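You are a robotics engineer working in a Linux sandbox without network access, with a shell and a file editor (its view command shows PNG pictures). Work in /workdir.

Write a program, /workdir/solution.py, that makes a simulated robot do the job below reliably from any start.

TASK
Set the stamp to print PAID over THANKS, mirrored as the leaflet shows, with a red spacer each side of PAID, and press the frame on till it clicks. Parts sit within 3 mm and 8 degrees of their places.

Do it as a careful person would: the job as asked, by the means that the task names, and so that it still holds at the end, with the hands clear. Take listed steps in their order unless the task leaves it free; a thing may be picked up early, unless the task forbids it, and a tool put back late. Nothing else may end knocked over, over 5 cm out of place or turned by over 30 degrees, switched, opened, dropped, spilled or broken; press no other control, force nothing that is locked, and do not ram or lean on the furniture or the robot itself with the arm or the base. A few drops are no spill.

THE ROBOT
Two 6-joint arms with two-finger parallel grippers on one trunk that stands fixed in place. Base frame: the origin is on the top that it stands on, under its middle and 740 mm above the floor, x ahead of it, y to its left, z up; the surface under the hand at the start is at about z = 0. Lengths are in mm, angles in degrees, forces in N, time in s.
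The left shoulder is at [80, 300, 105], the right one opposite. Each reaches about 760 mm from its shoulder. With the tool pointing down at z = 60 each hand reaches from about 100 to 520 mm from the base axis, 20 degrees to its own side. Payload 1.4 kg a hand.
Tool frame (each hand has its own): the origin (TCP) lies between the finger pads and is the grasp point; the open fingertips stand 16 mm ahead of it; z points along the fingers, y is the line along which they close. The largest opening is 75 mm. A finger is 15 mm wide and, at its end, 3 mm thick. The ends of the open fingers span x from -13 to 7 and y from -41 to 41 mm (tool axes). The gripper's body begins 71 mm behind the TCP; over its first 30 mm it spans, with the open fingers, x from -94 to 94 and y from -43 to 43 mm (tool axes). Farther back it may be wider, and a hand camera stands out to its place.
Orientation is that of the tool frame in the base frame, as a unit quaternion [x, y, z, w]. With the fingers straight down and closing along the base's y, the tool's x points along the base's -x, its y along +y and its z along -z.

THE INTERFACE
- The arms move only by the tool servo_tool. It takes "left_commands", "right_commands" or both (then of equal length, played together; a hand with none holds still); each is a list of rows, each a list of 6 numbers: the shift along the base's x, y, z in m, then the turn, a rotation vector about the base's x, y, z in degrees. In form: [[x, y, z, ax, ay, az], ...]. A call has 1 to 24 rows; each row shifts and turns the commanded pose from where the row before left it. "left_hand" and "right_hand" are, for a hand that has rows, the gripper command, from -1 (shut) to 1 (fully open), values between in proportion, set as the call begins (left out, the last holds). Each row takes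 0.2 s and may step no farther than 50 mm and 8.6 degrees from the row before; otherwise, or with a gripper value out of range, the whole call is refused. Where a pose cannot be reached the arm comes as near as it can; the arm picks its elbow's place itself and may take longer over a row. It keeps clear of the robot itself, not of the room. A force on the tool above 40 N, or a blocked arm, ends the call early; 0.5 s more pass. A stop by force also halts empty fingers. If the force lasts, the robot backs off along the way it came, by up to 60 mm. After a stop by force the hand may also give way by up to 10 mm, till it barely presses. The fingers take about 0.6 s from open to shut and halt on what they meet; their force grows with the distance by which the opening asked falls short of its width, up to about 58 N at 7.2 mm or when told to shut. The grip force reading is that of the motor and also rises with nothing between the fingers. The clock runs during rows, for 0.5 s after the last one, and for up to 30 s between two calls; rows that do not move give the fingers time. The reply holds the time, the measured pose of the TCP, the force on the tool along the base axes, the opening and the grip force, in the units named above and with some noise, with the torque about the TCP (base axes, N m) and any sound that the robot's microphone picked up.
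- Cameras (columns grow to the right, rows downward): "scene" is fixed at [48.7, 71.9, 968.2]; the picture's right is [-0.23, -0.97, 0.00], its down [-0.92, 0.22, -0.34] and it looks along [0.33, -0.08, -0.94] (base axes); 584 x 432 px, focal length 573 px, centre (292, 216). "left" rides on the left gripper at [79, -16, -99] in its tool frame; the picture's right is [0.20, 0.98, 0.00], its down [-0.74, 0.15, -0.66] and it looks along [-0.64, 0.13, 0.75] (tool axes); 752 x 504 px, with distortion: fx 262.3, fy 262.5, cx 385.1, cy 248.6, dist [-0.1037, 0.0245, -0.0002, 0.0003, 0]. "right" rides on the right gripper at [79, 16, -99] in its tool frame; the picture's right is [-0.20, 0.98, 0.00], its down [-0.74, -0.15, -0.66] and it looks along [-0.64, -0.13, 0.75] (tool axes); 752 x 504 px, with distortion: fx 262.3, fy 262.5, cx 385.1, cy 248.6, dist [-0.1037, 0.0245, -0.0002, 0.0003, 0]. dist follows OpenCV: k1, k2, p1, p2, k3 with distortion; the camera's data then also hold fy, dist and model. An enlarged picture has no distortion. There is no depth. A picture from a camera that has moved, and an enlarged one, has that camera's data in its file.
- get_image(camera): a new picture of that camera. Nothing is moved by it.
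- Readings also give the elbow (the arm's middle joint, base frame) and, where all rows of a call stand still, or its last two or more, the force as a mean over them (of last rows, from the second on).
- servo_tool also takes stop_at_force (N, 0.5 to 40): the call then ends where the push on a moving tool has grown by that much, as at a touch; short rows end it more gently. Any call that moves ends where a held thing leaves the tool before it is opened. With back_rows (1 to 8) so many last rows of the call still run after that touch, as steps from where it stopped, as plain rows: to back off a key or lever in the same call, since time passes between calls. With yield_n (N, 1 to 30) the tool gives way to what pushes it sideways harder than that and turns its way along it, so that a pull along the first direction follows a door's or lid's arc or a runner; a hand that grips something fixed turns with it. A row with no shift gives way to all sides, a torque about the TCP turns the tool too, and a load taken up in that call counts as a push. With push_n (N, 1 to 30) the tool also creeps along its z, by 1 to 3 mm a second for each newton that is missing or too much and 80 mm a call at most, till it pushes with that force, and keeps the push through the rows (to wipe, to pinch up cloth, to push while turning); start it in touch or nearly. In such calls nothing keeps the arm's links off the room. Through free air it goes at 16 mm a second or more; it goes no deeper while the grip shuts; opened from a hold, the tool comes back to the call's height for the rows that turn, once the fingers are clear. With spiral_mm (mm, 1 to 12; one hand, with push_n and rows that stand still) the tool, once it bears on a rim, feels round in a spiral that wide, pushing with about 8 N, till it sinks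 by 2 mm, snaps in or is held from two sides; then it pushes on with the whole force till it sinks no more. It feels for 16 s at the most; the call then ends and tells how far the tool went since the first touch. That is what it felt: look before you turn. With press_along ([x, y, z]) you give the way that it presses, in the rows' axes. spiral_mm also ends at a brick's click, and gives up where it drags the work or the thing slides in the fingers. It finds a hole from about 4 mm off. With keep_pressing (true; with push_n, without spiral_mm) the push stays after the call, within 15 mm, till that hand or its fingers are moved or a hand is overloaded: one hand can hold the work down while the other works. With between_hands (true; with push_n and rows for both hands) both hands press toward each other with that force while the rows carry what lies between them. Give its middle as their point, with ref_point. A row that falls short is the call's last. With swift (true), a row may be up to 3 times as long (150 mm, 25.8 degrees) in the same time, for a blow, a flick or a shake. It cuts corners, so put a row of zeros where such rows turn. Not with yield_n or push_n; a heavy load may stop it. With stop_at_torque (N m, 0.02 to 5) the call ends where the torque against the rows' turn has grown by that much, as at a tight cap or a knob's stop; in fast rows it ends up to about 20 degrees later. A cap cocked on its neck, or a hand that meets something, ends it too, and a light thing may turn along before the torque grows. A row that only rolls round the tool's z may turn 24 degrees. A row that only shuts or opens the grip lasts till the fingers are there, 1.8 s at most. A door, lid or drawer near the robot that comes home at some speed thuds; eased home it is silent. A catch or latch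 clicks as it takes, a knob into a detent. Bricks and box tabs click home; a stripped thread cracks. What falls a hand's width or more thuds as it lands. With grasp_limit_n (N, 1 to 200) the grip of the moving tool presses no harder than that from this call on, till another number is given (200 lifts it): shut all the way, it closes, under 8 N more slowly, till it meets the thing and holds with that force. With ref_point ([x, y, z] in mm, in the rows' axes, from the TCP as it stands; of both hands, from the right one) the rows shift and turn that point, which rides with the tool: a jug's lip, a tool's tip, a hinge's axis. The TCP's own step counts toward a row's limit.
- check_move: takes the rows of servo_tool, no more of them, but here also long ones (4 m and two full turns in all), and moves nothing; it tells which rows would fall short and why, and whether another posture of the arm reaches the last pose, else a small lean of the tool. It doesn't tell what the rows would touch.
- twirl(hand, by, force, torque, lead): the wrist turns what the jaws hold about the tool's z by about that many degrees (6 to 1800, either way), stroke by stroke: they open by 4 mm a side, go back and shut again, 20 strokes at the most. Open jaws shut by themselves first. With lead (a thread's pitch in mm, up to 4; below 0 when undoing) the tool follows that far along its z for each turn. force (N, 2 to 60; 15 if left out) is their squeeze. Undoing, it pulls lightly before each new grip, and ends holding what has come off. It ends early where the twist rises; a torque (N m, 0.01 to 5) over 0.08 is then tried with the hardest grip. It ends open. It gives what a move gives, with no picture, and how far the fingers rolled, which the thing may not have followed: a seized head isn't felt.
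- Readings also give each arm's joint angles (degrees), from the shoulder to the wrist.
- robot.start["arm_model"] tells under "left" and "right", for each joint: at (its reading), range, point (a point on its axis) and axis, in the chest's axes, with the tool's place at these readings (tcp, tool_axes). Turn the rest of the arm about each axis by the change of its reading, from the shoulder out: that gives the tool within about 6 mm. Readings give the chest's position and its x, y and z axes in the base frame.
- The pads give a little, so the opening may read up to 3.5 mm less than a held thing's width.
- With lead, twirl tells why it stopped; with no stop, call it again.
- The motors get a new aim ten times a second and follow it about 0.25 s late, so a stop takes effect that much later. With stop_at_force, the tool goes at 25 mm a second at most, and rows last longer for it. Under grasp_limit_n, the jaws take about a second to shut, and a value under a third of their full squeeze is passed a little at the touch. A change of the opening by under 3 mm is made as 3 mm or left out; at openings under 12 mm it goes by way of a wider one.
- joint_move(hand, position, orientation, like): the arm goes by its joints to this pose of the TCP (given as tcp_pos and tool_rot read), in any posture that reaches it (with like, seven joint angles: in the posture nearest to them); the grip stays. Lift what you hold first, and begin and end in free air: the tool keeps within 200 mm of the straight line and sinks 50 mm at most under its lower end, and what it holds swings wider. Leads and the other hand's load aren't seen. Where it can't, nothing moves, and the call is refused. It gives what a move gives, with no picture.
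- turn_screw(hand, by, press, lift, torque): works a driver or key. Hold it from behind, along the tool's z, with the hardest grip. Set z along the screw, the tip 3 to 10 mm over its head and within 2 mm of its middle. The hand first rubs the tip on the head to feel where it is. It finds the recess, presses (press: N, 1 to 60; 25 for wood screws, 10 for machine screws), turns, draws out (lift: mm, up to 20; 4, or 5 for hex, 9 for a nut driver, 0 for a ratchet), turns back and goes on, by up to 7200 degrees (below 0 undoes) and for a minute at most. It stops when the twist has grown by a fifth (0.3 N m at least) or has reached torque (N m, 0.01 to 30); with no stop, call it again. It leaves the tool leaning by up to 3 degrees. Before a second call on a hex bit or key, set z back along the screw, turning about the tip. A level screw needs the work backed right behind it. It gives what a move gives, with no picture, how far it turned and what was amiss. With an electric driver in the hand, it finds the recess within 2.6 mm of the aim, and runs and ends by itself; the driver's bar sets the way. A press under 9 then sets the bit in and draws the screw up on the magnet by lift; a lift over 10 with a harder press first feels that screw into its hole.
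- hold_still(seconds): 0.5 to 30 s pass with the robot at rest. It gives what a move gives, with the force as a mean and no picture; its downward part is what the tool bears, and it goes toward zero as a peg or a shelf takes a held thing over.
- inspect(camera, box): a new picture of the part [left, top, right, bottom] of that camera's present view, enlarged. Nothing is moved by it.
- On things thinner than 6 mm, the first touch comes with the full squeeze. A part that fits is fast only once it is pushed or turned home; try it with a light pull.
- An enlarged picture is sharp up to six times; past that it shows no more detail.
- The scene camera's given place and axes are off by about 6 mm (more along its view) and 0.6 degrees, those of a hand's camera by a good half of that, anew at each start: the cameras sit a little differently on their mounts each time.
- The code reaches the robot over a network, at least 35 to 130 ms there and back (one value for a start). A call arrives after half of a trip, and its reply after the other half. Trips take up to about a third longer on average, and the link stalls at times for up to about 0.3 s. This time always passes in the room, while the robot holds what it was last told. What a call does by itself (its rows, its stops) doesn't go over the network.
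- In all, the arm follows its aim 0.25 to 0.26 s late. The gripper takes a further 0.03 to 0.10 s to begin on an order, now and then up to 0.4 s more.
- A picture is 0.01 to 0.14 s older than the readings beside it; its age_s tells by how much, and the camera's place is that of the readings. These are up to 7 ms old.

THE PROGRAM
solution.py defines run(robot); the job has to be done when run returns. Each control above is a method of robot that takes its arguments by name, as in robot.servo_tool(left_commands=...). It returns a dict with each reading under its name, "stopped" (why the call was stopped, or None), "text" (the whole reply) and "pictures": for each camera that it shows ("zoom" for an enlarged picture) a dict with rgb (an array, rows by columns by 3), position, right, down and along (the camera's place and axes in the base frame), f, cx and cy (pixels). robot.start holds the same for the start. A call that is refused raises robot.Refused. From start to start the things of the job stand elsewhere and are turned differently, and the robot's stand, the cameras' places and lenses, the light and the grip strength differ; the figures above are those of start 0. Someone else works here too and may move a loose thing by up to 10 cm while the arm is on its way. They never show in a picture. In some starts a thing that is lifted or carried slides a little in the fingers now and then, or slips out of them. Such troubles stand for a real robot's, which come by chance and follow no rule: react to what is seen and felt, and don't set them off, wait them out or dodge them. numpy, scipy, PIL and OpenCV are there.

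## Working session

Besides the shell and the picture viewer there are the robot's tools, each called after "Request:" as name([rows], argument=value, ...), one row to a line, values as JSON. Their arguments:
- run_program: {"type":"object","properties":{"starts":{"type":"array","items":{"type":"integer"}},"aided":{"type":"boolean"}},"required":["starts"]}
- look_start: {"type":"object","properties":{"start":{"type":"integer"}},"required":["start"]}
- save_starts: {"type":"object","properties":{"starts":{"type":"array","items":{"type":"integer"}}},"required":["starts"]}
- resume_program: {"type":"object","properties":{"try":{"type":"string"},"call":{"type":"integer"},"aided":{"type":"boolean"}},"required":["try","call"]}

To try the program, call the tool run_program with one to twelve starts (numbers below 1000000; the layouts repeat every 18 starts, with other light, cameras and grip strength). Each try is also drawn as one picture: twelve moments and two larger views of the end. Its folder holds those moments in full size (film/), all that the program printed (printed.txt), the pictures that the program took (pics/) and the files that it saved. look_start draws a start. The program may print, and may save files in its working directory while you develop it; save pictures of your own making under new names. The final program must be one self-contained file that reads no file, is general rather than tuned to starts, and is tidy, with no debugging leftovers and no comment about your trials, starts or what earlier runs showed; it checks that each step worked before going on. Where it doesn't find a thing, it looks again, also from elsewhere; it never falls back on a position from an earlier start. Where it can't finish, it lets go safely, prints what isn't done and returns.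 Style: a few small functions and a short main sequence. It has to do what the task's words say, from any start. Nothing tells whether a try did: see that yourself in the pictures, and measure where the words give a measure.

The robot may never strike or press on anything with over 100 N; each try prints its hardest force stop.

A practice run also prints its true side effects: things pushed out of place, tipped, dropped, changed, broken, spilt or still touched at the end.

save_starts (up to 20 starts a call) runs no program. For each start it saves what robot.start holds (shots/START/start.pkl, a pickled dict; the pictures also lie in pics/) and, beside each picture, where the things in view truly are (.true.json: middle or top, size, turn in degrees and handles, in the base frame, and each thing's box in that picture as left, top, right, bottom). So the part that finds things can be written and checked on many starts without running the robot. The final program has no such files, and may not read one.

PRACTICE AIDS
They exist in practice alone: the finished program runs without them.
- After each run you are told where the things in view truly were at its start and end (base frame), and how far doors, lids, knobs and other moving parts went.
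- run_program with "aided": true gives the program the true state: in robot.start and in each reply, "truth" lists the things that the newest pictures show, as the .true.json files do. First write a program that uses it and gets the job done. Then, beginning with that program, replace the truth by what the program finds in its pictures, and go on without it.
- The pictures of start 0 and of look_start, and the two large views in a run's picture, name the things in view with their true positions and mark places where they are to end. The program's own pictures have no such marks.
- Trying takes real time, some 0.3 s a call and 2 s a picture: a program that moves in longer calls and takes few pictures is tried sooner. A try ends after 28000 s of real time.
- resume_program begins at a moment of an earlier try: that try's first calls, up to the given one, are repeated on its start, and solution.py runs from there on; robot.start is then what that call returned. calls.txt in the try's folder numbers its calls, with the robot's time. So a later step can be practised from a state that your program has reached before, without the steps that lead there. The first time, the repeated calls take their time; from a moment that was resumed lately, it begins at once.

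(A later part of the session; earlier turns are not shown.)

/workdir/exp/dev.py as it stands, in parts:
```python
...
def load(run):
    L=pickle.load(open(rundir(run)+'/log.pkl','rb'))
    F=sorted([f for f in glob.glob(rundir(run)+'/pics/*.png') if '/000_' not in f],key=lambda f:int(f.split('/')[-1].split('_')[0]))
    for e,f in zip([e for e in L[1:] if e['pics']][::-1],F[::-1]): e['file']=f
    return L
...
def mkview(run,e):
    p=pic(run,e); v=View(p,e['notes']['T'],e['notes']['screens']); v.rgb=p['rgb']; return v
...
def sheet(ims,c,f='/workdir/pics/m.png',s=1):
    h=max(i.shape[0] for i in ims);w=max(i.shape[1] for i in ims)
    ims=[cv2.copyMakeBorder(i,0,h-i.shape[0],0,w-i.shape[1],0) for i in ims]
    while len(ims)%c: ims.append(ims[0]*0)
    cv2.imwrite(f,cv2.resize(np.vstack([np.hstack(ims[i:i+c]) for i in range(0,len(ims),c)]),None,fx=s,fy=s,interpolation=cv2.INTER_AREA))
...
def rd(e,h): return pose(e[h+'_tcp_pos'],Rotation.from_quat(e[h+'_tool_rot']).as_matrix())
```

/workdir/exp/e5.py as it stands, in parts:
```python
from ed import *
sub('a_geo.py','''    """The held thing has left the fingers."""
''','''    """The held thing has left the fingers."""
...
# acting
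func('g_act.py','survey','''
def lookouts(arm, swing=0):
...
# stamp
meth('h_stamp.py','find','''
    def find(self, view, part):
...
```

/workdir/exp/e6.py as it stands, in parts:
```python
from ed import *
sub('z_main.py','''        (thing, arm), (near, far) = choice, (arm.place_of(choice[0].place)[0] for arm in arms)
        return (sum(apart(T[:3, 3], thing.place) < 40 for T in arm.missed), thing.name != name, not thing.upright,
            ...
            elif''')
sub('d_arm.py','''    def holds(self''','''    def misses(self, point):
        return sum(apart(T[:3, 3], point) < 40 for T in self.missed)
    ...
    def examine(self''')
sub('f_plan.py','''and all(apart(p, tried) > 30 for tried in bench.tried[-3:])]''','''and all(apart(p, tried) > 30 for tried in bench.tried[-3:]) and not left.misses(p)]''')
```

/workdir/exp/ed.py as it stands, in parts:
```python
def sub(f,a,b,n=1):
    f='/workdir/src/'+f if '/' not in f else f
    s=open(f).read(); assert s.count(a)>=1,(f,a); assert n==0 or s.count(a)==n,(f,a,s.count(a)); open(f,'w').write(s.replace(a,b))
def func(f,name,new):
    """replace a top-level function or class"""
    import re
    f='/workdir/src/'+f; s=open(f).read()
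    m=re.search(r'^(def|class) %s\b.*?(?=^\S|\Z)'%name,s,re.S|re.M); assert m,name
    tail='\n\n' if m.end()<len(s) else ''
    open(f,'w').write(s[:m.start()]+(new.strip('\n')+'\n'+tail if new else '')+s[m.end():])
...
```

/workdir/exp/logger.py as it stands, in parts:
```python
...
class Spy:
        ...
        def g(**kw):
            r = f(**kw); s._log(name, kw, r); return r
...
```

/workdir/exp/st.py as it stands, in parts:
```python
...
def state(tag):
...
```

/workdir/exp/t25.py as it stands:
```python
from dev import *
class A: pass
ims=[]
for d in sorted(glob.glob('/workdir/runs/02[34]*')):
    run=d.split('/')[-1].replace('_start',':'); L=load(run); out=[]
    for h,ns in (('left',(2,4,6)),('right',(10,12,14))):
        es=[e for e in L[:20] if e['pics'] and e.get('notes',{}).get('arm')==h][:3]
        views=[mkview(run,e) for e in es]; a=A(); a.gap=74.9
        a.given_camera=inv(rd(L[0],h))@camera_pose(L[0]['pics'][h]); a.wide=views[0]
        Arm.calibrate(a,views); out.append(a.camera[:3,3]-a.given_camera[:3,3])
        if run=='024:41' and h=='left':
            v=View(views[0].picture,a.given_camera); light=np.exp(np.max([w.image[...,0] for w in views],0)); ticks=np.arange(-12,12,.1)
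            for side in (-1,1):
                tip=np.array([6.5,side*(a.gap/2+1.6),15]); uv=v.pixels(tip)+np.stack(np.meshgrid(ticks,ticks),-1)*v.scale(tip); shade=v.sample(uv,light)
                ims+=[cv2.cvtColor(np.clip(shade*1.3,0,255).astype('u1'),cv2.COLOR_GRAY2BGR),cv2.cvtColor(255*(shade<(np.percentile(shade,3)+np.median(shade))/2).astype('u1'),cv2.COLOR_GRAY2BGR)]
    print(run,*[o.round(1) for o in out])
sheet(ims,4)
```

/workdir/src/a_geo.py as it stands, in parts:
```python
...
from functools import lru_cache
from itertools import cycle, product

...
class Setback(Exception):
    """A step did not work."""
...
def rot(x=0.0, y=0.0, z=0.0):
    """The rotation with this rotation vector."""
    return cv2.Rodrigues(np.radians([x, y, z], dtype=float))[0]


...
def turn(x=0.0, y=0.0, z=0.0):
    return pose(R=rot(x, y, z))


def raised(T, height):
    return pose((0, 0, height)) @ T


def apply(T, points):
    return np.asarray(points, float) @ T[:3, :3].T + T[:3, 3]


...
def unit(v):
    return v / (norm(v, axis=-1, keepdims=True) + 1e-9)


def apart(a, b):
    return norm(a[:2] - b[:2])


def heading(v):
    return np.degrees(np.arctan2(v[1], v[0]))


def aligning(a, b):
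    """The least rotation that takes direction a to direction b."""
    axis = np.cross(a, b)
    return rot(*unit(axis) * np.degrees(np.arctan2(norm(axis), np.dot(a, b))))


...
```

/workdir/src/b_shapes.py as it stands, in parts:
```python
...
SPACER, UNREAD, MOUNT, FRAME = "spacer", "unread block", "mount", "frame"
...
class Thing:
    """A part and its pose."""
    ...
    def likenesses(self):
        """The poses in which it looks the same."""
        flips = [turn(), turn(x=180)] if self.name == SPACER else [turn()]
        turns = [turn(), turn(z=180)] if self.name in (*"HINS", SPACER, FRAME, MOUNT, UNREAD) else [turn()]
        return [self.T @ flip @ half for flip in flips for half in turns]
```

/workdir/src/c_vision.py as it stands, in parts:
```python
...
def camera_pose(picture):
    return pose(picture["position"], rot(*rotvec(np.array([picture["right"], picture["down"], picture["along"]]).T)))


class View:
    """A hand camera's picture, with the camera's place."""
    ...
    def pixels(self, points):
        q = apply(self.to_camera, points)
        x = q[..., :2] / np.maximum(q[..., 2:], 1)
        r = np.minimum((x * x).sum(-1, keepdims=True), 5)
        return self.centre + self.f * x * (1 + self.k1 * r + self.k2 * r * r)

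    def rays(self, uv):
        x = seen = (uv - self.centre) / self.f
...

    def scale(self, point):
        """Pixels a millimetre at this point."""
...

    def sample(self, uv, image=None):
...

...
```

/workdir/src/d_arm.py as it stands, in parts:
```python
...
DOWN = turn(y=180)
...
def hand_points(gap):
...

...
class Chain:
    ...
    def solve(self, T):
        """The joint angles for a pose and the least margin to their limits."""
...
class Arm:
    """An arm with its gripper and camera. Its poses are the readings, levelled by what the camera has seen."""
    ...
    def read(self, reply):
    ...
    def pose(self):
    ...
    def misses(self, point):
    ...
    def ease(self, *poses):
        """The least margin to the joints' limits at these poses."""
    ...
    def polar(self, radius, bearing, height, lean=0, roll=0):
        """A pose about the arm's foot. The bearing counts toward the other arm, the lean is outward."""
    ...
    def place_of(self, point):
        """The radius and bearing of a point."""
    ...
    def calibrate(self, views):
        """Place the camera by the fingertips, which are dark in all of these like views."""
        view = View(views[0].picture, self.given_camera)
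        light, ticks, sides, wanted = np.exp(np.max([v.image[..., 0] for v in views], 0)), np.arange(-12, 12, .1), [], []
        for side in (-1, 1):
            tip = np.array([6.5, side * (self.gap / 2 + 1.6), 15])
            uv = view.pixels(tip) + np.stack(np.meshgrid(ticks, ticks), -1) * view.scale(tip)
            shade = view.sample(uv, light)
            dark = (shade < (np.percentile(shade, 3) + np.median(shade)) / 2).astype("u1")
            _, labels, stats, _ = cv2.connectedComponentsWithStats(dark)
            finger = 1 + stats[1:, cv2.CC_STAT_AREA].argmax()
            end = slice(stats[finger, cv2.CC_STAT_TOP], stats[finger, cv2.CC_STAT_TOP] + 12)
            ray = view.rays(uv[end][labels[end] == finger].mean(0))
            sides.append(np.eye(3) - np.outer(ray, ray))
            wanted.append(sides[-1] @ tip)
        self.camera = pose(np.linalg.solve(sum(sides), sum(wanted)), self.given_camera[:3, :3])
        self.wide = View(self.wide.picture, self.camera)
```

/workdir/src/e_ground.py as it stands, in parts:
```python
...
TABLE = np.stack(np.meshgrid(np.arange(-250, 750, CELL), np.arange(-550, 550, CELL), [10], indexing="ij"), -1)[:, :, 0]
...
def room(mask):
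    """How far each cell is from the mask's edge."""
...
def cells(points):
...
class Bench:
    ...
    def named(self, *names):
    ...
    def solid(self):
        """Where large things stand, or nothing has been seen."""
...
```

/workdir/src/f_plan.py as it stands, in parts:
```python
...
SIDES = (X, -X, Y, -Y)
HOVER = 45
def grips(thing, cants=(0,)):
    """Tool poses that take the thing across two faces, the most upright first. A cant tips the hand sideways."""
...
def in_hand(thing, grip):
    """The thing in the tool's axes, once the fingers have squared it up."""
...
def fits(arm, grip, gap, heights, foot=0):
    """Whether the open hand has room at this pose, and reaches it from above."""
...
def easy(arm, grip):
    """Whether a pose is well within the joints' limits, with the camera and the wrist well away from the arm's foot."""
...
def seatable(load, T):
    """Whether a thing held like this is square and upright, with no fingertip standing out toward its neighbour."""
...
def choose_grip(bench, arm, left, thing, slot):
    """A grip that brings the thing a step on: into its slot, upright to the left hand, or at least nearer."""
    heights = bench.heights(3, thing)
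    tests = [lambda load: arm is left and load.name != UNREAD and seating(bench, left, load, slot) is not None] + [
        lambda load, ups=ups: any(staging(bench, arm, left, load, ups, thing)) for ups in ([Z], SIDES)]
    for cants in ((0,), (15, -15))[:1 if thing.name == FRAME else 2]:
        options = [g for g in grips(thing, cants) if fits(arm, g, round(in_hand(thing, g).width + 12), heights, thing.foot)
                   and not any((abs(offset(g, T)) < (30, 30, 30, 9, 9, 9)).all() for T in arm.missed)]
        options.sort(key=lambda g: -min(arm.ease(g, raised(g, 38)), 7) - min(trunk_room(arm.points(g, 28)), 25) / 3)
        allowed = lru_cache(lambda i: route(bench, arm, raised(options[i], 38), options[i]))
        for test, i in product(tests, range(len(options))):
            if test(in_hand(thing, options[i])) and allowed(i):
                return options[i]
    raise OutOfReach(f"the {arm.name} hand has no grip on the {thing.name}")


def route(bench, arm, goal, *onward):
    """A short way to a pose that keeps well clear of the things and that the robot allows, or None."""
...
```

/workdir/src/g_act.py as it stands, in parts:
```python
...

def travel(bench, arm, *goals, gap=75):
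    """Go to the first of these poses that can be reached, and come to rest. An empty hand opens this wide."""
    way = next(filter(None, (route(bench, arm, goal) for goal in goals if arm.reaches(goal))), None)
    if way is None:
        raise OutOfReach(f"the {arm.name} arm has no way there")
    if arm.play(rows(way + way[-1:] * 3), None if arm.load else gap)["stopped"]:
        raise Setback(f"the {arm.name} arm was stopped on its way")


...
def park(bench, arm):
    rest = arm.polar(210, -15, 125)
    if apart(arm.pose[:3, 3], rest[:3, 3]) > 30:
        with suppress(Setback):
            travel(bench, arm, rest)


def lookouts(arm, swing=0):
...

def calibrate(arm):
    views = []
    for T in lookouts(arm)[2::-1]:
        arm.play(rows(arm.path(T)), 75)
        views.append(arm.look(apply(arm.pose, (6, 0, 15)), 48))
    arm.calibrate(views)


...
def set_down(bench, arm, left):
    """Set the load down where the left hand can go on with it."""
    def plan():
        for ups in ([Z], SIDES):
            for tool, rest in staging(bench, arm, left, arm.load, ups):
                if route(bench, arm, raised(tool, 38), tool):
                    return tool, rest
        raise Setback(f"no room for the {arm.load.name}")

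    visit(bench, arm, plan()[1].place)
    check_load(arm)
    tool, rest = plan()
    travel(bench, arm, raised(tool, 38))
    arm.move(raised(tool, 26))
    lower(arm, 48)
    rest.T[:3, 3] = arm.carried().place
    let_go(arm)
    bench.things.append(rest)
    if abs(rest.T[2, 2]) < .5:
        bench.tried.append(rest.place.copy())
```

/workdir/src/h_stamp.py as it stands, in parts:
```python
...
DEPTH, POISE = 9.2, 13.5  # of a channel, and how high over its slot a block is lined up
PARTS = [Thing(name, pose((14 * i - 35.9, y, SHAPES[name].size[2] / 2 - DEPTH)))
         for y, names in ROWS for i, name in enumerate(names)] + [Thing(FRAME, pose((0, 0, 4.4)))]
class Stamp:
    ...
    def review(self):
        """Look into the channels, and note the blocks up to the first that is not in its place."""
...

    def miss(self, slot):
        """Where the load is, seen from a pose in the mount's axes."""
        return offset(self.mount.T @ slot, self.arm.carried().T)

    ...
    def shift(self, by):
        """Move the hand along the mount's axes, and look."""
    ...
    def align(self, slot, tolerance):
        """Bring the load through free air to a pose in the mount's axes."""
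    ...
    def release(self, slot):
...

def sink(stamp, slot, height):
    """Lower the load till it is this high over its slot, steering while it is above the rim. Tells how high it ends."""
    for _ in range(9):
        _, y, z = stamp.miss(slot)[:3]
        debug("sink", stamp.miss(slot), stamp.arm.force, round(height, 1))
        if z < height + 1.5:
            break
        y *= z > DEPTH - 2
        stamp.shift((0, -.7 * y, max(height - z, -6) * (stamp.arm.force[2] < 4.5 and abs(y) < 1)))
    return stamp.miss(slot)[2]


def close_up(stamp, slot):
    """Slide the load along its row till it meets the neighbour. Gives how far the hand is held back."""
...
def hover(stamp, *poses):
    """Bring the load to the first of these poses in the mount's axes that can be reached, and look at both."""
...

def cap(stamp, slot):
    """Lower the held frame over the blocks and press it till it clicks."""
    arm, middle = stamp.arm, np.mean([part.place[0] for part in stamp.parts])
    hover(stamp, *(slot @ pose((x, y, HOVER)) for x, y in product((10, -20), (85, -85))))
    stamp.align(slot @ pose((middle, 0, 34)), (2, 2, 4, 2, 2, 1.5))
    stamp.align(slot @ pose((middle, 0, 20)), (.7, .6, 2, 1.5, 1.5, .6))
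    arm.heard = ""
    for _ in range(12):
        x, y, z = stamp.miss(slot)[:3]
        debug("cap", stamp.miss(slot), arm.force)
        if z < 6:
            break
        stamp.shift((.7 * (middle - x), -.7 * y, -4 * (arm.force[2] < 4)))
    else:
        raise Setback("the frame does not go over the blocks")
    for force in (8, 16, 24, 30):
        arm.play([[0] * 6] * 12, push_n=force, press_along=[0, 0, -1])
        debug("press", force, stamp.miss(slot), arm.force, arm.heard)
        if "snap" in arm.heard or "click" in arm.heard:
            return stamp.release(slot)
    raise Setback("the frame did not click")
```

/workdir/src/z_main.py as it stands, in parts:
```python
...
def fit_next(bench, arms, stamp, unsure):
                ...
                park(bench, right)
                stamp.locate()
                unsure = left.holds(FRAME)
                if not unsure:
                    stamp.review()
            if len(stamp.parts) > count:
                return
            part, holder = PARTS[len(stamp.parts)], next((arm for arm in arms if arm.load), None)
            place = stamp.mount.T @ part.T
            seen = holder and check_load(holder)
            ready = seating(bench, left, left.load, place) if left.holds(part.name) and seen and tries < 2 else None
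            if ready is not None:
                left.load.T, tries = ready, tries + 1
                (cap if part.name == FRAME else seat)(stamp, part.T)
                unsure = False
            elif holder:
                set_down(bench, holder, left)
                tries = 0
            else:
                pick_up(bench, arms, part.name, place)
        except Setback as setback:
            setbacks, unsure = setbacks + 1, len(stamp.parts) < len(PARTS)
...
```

```bash
cd /workdir/exp && python t25.py | cut -c1-80
```

```text
023:15 [-3.8  5.3  6. ] [-0.8 -2.5  1.9]
023:19 [-3.1 -1.4  0.6] [-7.3  1.   6.7]
023:20 [-0.5  1.8  1.3] [ 1.8 -0.7 -1.2]
023:21 [3.7 1.5 3.2] [-1.2 -1.6  1.9]
023:22 [ 1.4 -3.3 -0.9] [ 1.9 -0.2 -0.3]
023:23 [-2.  -0.1  1.8] [ 3.3 -1.5 -7.9]
023:25 [6.  0.1 0.2] [-0.4  2.2 -1.1]
023:27 [0.5 0.4 2.6] [ 0.4 -2.  -3.2]
023:30 [-0.2  4.9  0.7] [-3.9  0.3 -0.2]
023:35 [ 2.7 -0.4  1.5] [-0.5 -0.7  0.3]
023:6 [ 2.5  1.8 -1. ] [-1.2 -0.7  6.4]
023:8 [-1.6  1.8  2.9] [-2.  -1.5 -0.3]
024:18 [ 5.3 -1.8 -4.2] [2.7 3.2 3.3]
024:24 [-3.3 -2.5  4.9] [-1.8  0.5 -2.2]
024:28 [ 2.2  1.6 -3.8] [ 3.8 -1.3  0. ]
024:29 [ 4.1 -1.  -0.3] [ 1.5 -3.8 -4.1]
024:31 [-0.3  4.4 -0.3] [-2.1  0.5 -0. ]
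024:32 [-2.8 -2.7  2.6] [ 0.8 -5.  -3.3]
024:33 [1.  0.6 1.5] [ 3.  -3.9  1.7]
024:34 [2.4 1.6 4. ] [ 1.  -1.3  5.4]
024:38 [ 2.1 -1.5 -3.2] [-2.3  0.2  1.7]
024:39 [ 4.5  2.1 -3.1] [ 0.5 -0.2 -3.7]
024:41 [1.2 5.5 8.6] [ 6.5  0.6 -5.5]
024:45 [ 3.  -2.8  0.3] [ 3.8 -0.  -4.1]
```

View /workdir/pics/m.png

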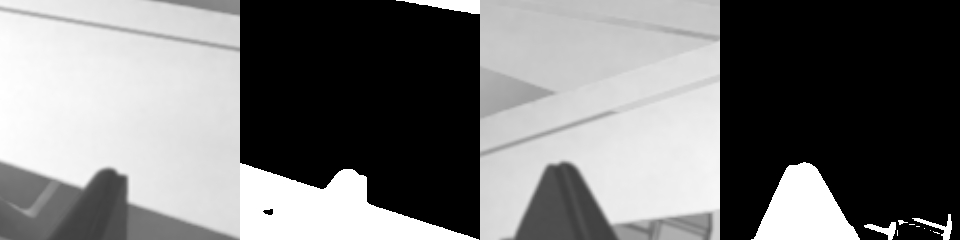

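```bash
cd /workdir/exp && cat > t30.py <<'E'
from dev import *
class A: pass
old=Arm.calibrate
def new(self, views, ims=None):
    view = View(views[0].picture, self.given_camera)
    light, ticks, sides, wanted = np.exp(np.max([v.image[..., 0] for v in views], 0)), np.arange(-12, 12, .1), [], []
    for side in (-1, 1):
        tip = np.array([6.5, side * (self.gap / 2 + 1.6), 15])
        uv = view.pixels(tip) + np.stack(np.meshgrid(ticks, ticks), -1) * view.scale(tip)
        narrow = cv2.morphologyEx(view.sample(uv, light), cv2.MORPH_BLACKHAT, np.ones((1, 101), "u1"), borderValue=255)
        _, labels, stats, _ = cv2.connectedComponentsWithStats((narrow > np.percentile(narrow, 99.5) / 2).astype("u1"))
        finger = 1 + stats[1:, cv2.CC_STAT_AREA].argmax()
        end = slice(stats[finger, cv2.CC_STAT_TOP], stats[finger, cv2.CC_STAT_TOP] + 12)
        ray = view.rays(uv[end][labels[end] == finger].mean(0))
        sides.append(np.eye(3) - np.outer(ray, ray))
        wanted.append(sides[-1] @ tip)
        im=cv2.cvtColor(np.clip(view.sample(uv, light),0,255).astype('u1'),cv2.COLOR_GRAY2BGR); im[...,2][labels==finger]=200; im[end][labels[end]==finger]=(0,255,0); ims.append(im)
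    self.camera = pose(np.linalg.solve(sum(sides), sum(wanted)), self.given_camera[:3, :3])
ims=[]
for d in sorted(glob.glob('/workdir/runs/02[34]*')):
    run=d.split('/')[-1].replace('_start',':'); L=load(run); out=[]
    for h in ('left','right'):
        es=[e for e in L[:20] if e['pics'] and e.get('notes',{}).get('arm')==h][:3]
        views=[mkview(run,e) for e in es]; a=A(); a.gap=74.9
        a.given_camera=inv(rd(L[0],h))@camera_pose(L[0]['pics'][h]); a.wide=views[0]
        old(a,views); c=a.camera[:3,3].copy(); new(a,views,ims); out.append(a.camera[:3,3]-c)
    print(run,*[o.round(1) for o in out])
sheet(ims,12,s=.5)
E
python t30.py
```

```text
023:15 [ 0. -0.  0.] [-0. -0. -0.]
023:19 [ 0.   0.  -0.1] [-0. -0.  0.]
023:20 [ 0.   0.  -0.1] [ 0.  0. -0.]
023:21 [-0.  -0.   0.1] [-0. -0. -0.]
023:22 [0. 0. 0.] [-0.  -0.   0.1]
023:23 [-0.  0. -0.] [-0.  0. -0.]
023:25 [-0.  -0.   0.1] [-0. -0.  0.]
023:27 [ 0. -0.  0.] [-0. -0.  0.]
023:30 [-0. -0.  0.] [ 0.  0. -0.]
023:35 [-0.  0.  0.] [0. 0. 0.]
023:6 [-0.  0.  0.] [-0. -0. -0.]
023:8 [ 0. -0. -0.] [-0.  0.  0.]
024:18 [ 0. -0. -0.] [ 0. -0. -0.]
024:24 [ 0.   0.  -0.1] [ 0.  0. -0.]
024:28 [ 0.  0. -0.] [ 0. -0. -0.]
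024:29 [-0.  0.  0.] [-0. -0. -0.]
024:31 [-0.1  0.  -0. ] [ 0. -0.  0.]
024:32 [ 0.  0. -0.] [-0.  -0.  -0.1]
024:33 [-0.  0. -0.] [ 0. -0. -0.]
024:34 [  0.3  -7.5 -15.4] [-0. -0. -0.]
024:38 [  7.    4.1 -21.1] [ 0. -0.  0.]
024:39 [-0.  0.  0.] [ 0. -0. -0.]
024:41 [-2.3  1.7  3.6] [-0. -0.  0.]
024:45 [ 0. -0. -0.] [-0.1 -0.  -0.1]
```

View /workdir/pics/m.png

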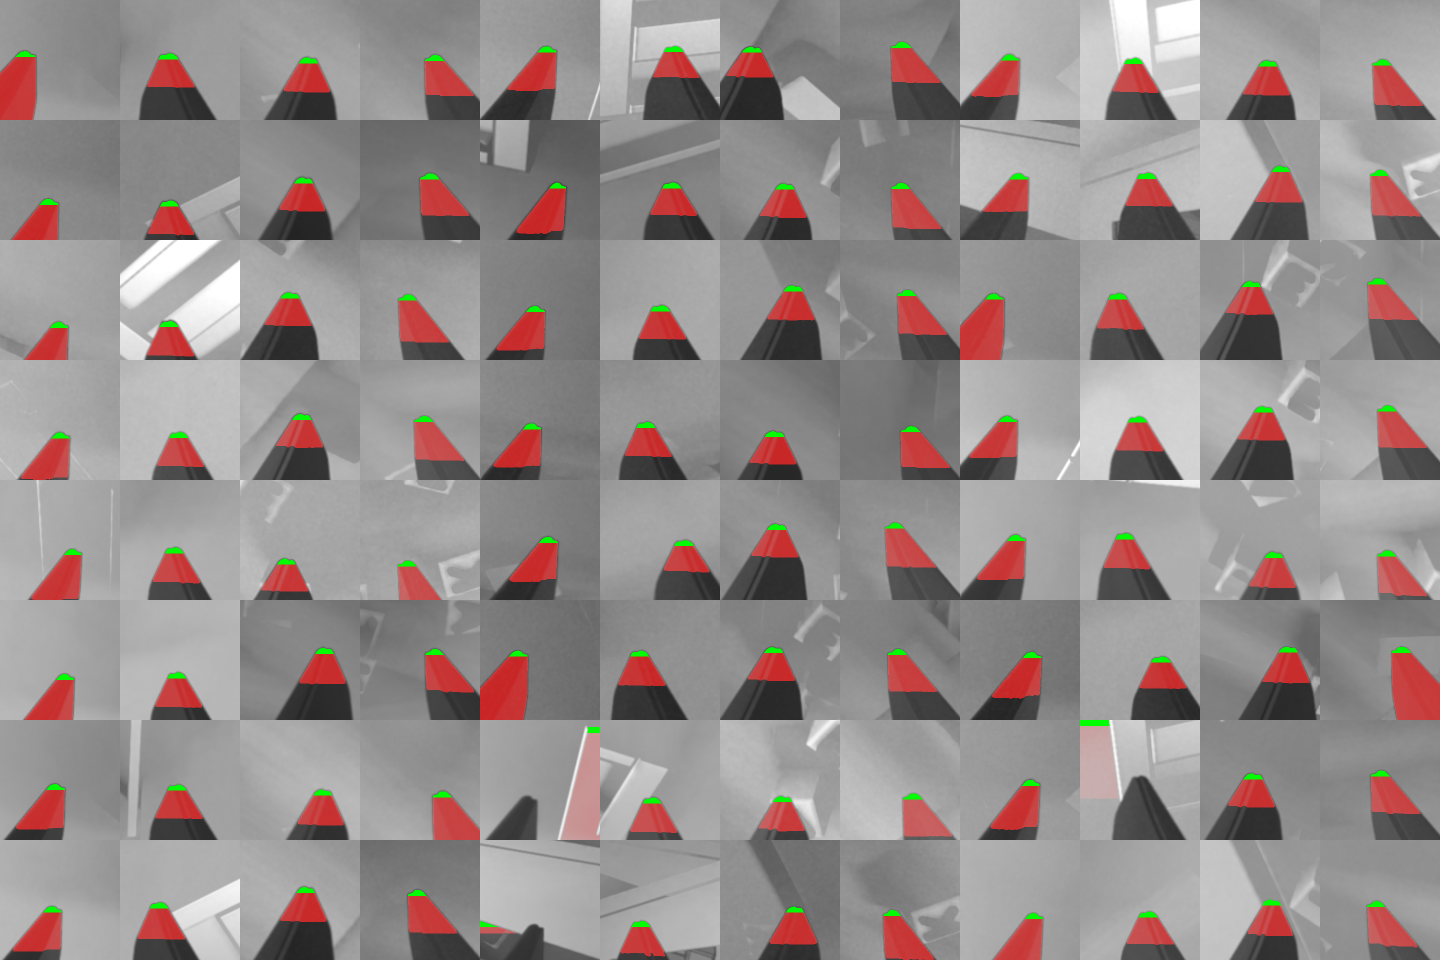

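```bash
cd /workdir/exp && python - <<'E'
s=open('t30.py').read()
a=s.index("        narrow = cv2"); b=s.index("        finger = 1")
s=s[:a]+'''        shade = view.sample(uv, light)
        dark = (shade < (np.percentile(shade, 3) + np.median(shade)) / 2).astype("u1")
        _, labels, stats, _ = cv2.connectedComponentsWithStats(cv2.morphologyEx(dark, cv2.MORPH_TOPHAT, np.ones((1, 101), "u1")))
'''+s[b:]
open('t30.py','w').write(s)
E
python t30.py | grep -v -E "^\S+ \[[-0. 1]*\] \[[-0. 1]*\]"; python - <<'E'
import cv2
im=cv2.imread('/workdir/pics/m.png'); cv2.imwrite('/workdir/pics/m.png',cv2.resize(im,None,fx=.6,fy=.6,interpolation=cv2.INTER_AREA))
E
```

```text
024:41 [ 6.  -4.4 -9.3] [0. 0. 0.]
```

View /workdir/pics/m.png

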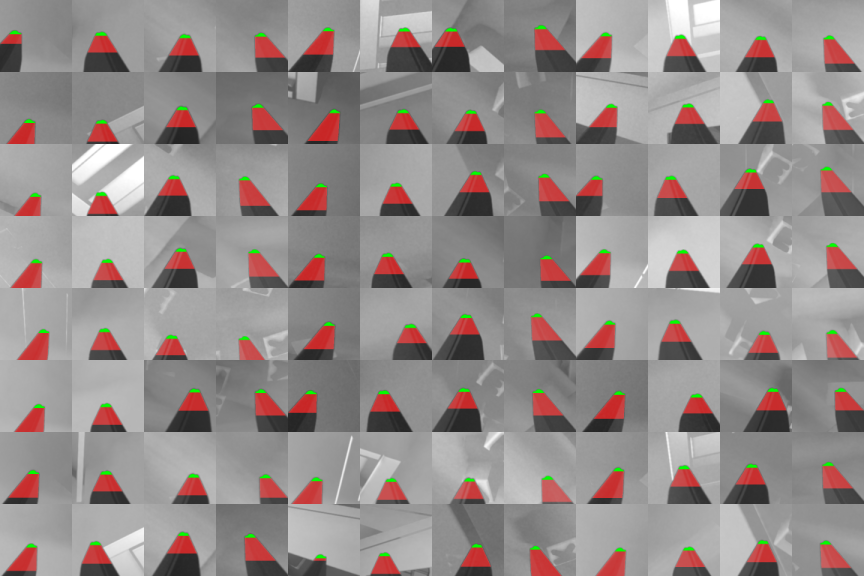

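```bash
cd /workdir/exp && cat > e7.py <<'E'
from ed import *
sub('a_geo.py','from itertools import cycle, product','from itertools import cycle, islice, product')
sub('d_arm.py','''            _, labels, stats, _ = cv2.connectedComponentsWithStats(dark)
''','''            narrow = cv2.morphologyEx(dark, cv2.MORPH_TOPHAT, np.ones((1, 101), "u1"))
            _, labels, stats, _ = cv2.connectedComponentsWithStats(narrow)
''')
sub('g_act.py','''

def travel(''','''REST = (210, -15, 125)


def travel(''')
sub('g_act.py','rest = arm.polar(210, -15, 125)','rest = arm.polar(*REST)')
sub('g_act.py','for T in lookouts(arm)[2::-1]:','for T in lookouts(arm)[2::-1] + [arm.polar(*REST)]:')
sub('z_main.py','''            calibrate(arm)
            park(bench, arm)
''','''            calibrate(arm)
''')
func('f_plan.py','seating','''
def seating(bench, left, load, slot, spare=2):
    """The likeness of a held thing with which the hand can set it in the slot, the camera over the filled side."""
    for T in load.likenesses():
        tool = slot @ inv(T)
        if (seatable(load, T) and left.ease(tool, raised(tool, HOVER)) > spare
                and route(bench, left, raised(tool, HOVER), pose(unit(left.foot - slot[:3, 3]) * 10) @ tool)):
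            return T
''')
func('f_plan.py','useful','''
def useful(arm, thing, heights):
    """Whether the hand could take it from here and seat it, or else stand it up."""
    for grip in grips(thing):
        load, steep = in_hand(thing, grip), .9 if thing.name == FRAME else .99
        if load.T[1, 1] > .9 and load.T[2, 2] < -steep if thing.upright else rest_lean(load, Z):
            if easy(arm, grip) and fits(arm, grip, round(load.width + 12), heights):
                return True
    return False
''')
func('f_plan.py','staging','''
def staging(bench, arm, taker, load, ups, without=None):
    """Tool poses for setting a held thing down on clear, even ground where it is of use to the arm that takes it next."""
    def rank(spot):
        radius, own_radius = taker.place_of(spot)[0], arm.place_of(spot)[0]
        return radius > 410, .1 * max(radius, own_radius) - min(free[cells(spot)], 50)

    def placings(lean, T):
        for spot, roll in product(spots, (0, 30, -30, 60, -60, 90, -90)):
            tool = pose(spot) @ turn(z=heading(spot - arm.foot) + roll) @ DOWN @ turn(y=lean) @ pose(-T[:3, 3])
            up = (tool @ T)[:3, abs((tool @ T)[2, :3]).argmax()]
            rest = Thing(load.name, pose(spot, aligning(up * np.sign(up[2]), Z) @ (tool @ T)[:3, :3]))
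            if free[cells(rest.points)].min() > 8:
                yield raised(tool, -rest.foot), Thing(load.name, raised(rest.T, -rest.foot))

    heights = bench.heights(16, without)
    free = room(~bench.step & ~bench.solid() & (heights == 0))
    spots = sorted((p for p in TABLE[::10, ::10].reshape(-1, 3) if p[0] > 130 and free[cells(p)] > 22
                    and 215 < taker.place_of(p)[0] < 455 and 170 < arm.place_of(p)[0] < 430 and taker.place_of(p)[1] > -15
                    and all(apart(p, tried) > 30 for tried in bench.tried[-3:]) and not taker.misses(p)), key=rank)
    for lean, T in filter(None, (rest_lean(load, up) for up in ups)):
        for tool, rest in islice(placings(lean, T), 200):
            if (fits(arm, tool, round(load.width + 12), heights)
                    and any(useful(taker, Thing(load.name, like), heights) for like in rest.likenesses())):
                yield tool, rest
''')
sub('f_plan.py','''    heights = bench.heights(3, thing)
    tests = [lambda load: arm is left and load.name != UNREAD and seating(bench, left, load, slot) is not None] + [
        lambda load, ups=ups: any(staging(bench, arm, left, load, ups, thing)) for ups in ([Z], SIDES)]
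''','''    heights, spares = bench.heights(3, thing), (7, 3) * (arm is left and thing.name != UNREAD)
    tests = [lambda load, spare=spare: seating(bench, left, load, slot, spare) is not None for spare in spares] + [
        lambda load, ups=ups: any(staging(bench, arm, left, load, ups, thing)) for ups in ([Z], SIDES)]
''')
sub('g_act.py','''    """Set the load down where the left hand can go on with it."""
    def plan():
        for ups in ([Z], SIDES):
            for tool, rest in staging(bench, arm, left, arm.load, ups):
''','''    """Set the load down where the left hand can go on with it, or else where this hand can take it afresh."""
    def plan():
        for taker, ups in product((left, arm), ([Z], SIDES)):
            for tool, rest in staging(bench, arm, taker, arm.load, ups):
''')
sub('h_stamp.py','''    def miss(self, slot):''','''    def entry(self, part):
        """Where the next part comes down: a block a little beyond its neighbour, and tipped away from it."""
        row = [other.place[0] + 14 for other in self.parts if other.place[1] == part.place[1]]
        return part.T if part.name == FRAME else pose((max([part.place[0], *row]) + 4.5, *part.place[1:]), rot(y=2.5))

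    def miss(self, slot):''')
func('h_stamp.py','sink','''
def sink(stamp, slot, height):
    """Lower the load till it is this high over its slot, steering while it is above the rim. Tells how high it ends."""
    for _ in range(14):
        _, y, z = stamp.miss(slot)[:3]
        debug("sink", stamp.miss(slot), stamp.arm.force, round(height, 1))
        if z < height + 1.5:
            break
        free = stamp.arm.force[2] < 4.5 and (abs(y) < 1 or z < DEPTH - .5)
        stamp.shift((0, -.7 * y * (z > DEPTH - 2), max(height - z, -6) * free))
    return stamp.miss(slot)[2]
''')
func('h_stamp.py','seat','''
def seat(stamp, part):
    """Bring the held block down beside its neighbour and up against it; with no room beside, they meet above the rim."""
    arm, slot, beside = stamp.arm, part.T, stamp.entry(part)
    crowded = beside[0, 3] > 35
    hover(stamp, raised(beside, HOVER))
    stamp.align(raised(beside, 30), (3, 3, 4, 2, 2, 2))
    stamp.align(raised(beside, POISE), (2, .9, 2.3, 2, 2, 1.5))
    lag = close_up(stamp, slot) if crowded else 0
    height = np.clip(2 - apply(slot @ inv(arm.load.T), hand_points(14))[:, 2].min(), 1.5, 4)
    if sink(stamp, slot, height) > 6:
        for away in ((lag + 2, 0, 6), (7, 0, 3)):  # so as not to drag the neighbour out
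            stamp.shift(away)
        raise Setback(f"the {part.name} did not enter the channel")
    if not crowded:
        close_up(stamp, slot)
    stamp.release(slot)
    stamp.review()
''')
sub('h_stamp.py','def cap(stamp, slot):','def cap(stamp, frame):')
sub('h_stamp.py','arm, middle = stamp.arm, np.mean(','arm, slot, middle = stamp.arm, frame.T, np.mean(')
sub('z_main.py','place = stamp.mount.T @ part.T','place = stamp.mount.T @ stamp.entry(part)')
sub('z_main.py','else seat)(stamp, part.T)','else seat)(stamp, part)')
E
python e7.py && cat > t31.py <<'E'
from st import *
debug=lambda *a:0
def desc(arm,g): return 'lean %.0f heading %.0f ease %.1f'%(np.degrees(np.arcsin(g[2,0])),heading(g[:3,1]),arm.ease(g))
for tag,name,h in (('24_32_1368',FRAME,'right'),('24_39_268','D','left'),('24_39_1373','K','left')):
    b,arms,s=state(tag); arm,left=arms[h],arms['left']; thing=b.named(name)[0]; part=PARTS[len(s.parts)]; place=s.mount.T@s.entry(part)
    t=time.time(); g=choose_grip(b,arm,left,thing,place); print(tag,part.name,desc(arm,g),round(time.time()-t,1))
    ld=in_hand(thing,g)
    if h=='left':
        T=seating(b,left,ld,place); print(T is not None and left.ease(raised(place@inv(T),45)))
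    else:
        o=list(staging(b,arm,left,ld,[Z],thing)); print(len(o),[r.place.round() for _,r in o[:5]])
b,arms,s=state('24_32_1390'); arm,left=arms['right'],arms['left']
for taker in (left,arm):
    t=time.time(); o=list(staging(b,arm,taker,arm.load,[Z])); print(len(o),[r.place.round() for _,r in o[:5]],time.time()-t)
E
python t31.py
```

```text
24_32_1368 frame lean 0 heading -156 ease 21.4 0.3
8 [array([330., -50.,   4.]), array([330., -50.,   4.]), array([330., -50.,   4.]), array([350., -50.,   4.]), array([350., -50.,   4.])]
24_39_268 D lean -12 heading -23 ease 33.8 0.4
15.990345184265124
24_39_1373 K lean -12 heading -16 ease 38.2 0.3
14.112082294027502
3 [array([350., -50.,   4.]), array([350., -50.,   4.]), array([330., -50.,   4.])] 0.16536688804626465
163 [array([ 270., -350.,    4.]), array([ 270., -350.,    4.]), array([ 270., -350.,    4.]), array([ 270., -350.,    4.]), array([ 270., -350.,    4.])] 1.412510871887207
```

```bash
cd /workdir && for s in 29 31 38 45 18 24 28 33; do echo "== $s"; grep -B2 -E "SETBACK.*(no way|no grip|stopped|settle|moved in)" runs/024_start$s/dbg.txt | grep -v "find" | cut -c1-130; done
```

```text
== 29
535 grip   0.1  -0.0  -0.7   0.0   0.2   0.0 |
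538 load P   2.9   0.2  17.1 |  -0.6   0.1   0.5  -0.0  -0.4  -0.0 | 0.93 14.0 
539 SETBACK the left arm has no way there
--
548 load P   2.9   0.3  17.0 |  -0.0   0.0   0.1  -0.0  -0.1  -0.0 | 0.92 14.0 
549 SETBACK the left arm has no way there
== 31
194 take right D 282.6 -250.6  11.0 | 1.0
195 SETBACK the right hand has no grip on the D
--
245 load unread block   3.2   0.2  14.3 |   0.1  -0.0  -0.0   0.0  -0.1  -0.0 | 0.92 14.1 
268 take left T 276.5 242.9  11.5 | 1.0
268 SETBACK the left arm has no way there
--
387 things H[341, -236, 11] N[370, -183, 19] L[361, -124, 20] E[318, -66, 19] P[352, -63, 18] spacer[334, -105, 18] A[462, -65, 20
387 SETBACK the left arm has no way there
--
910 grip  -0.2   0.8   2.0  -0.3   0.1  -0.2 |
913 load spacer   3.6   0.2  15.8 |   0.1  -0.1   1.0  -0.0   0.6  -0.0 | 0.9 14.1 
914 SETBACK the left arm has no way there
--
923 load spacer   3.6   0.2  15.8 |  -0.0   0.0  -0.1   0.0   0.1  -0.0 | 0.9 14.1 
924 SETBACK the left arm has no way there
== 38
228 SETBACK the left arm has no way there
--
314 SETBACK the right arm has no way there
== 45
702 load unread block   2.6   0.3  14.3 |  -0.1  -0.1  -0.1   0.0  -0.1  -0.0 | 0.88 14.1 
723 take left A 275.2 349.5  10.7 | 1.0
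791 SETBACK the left arm has no way there
== 18
== 24
== 28
== 33
```

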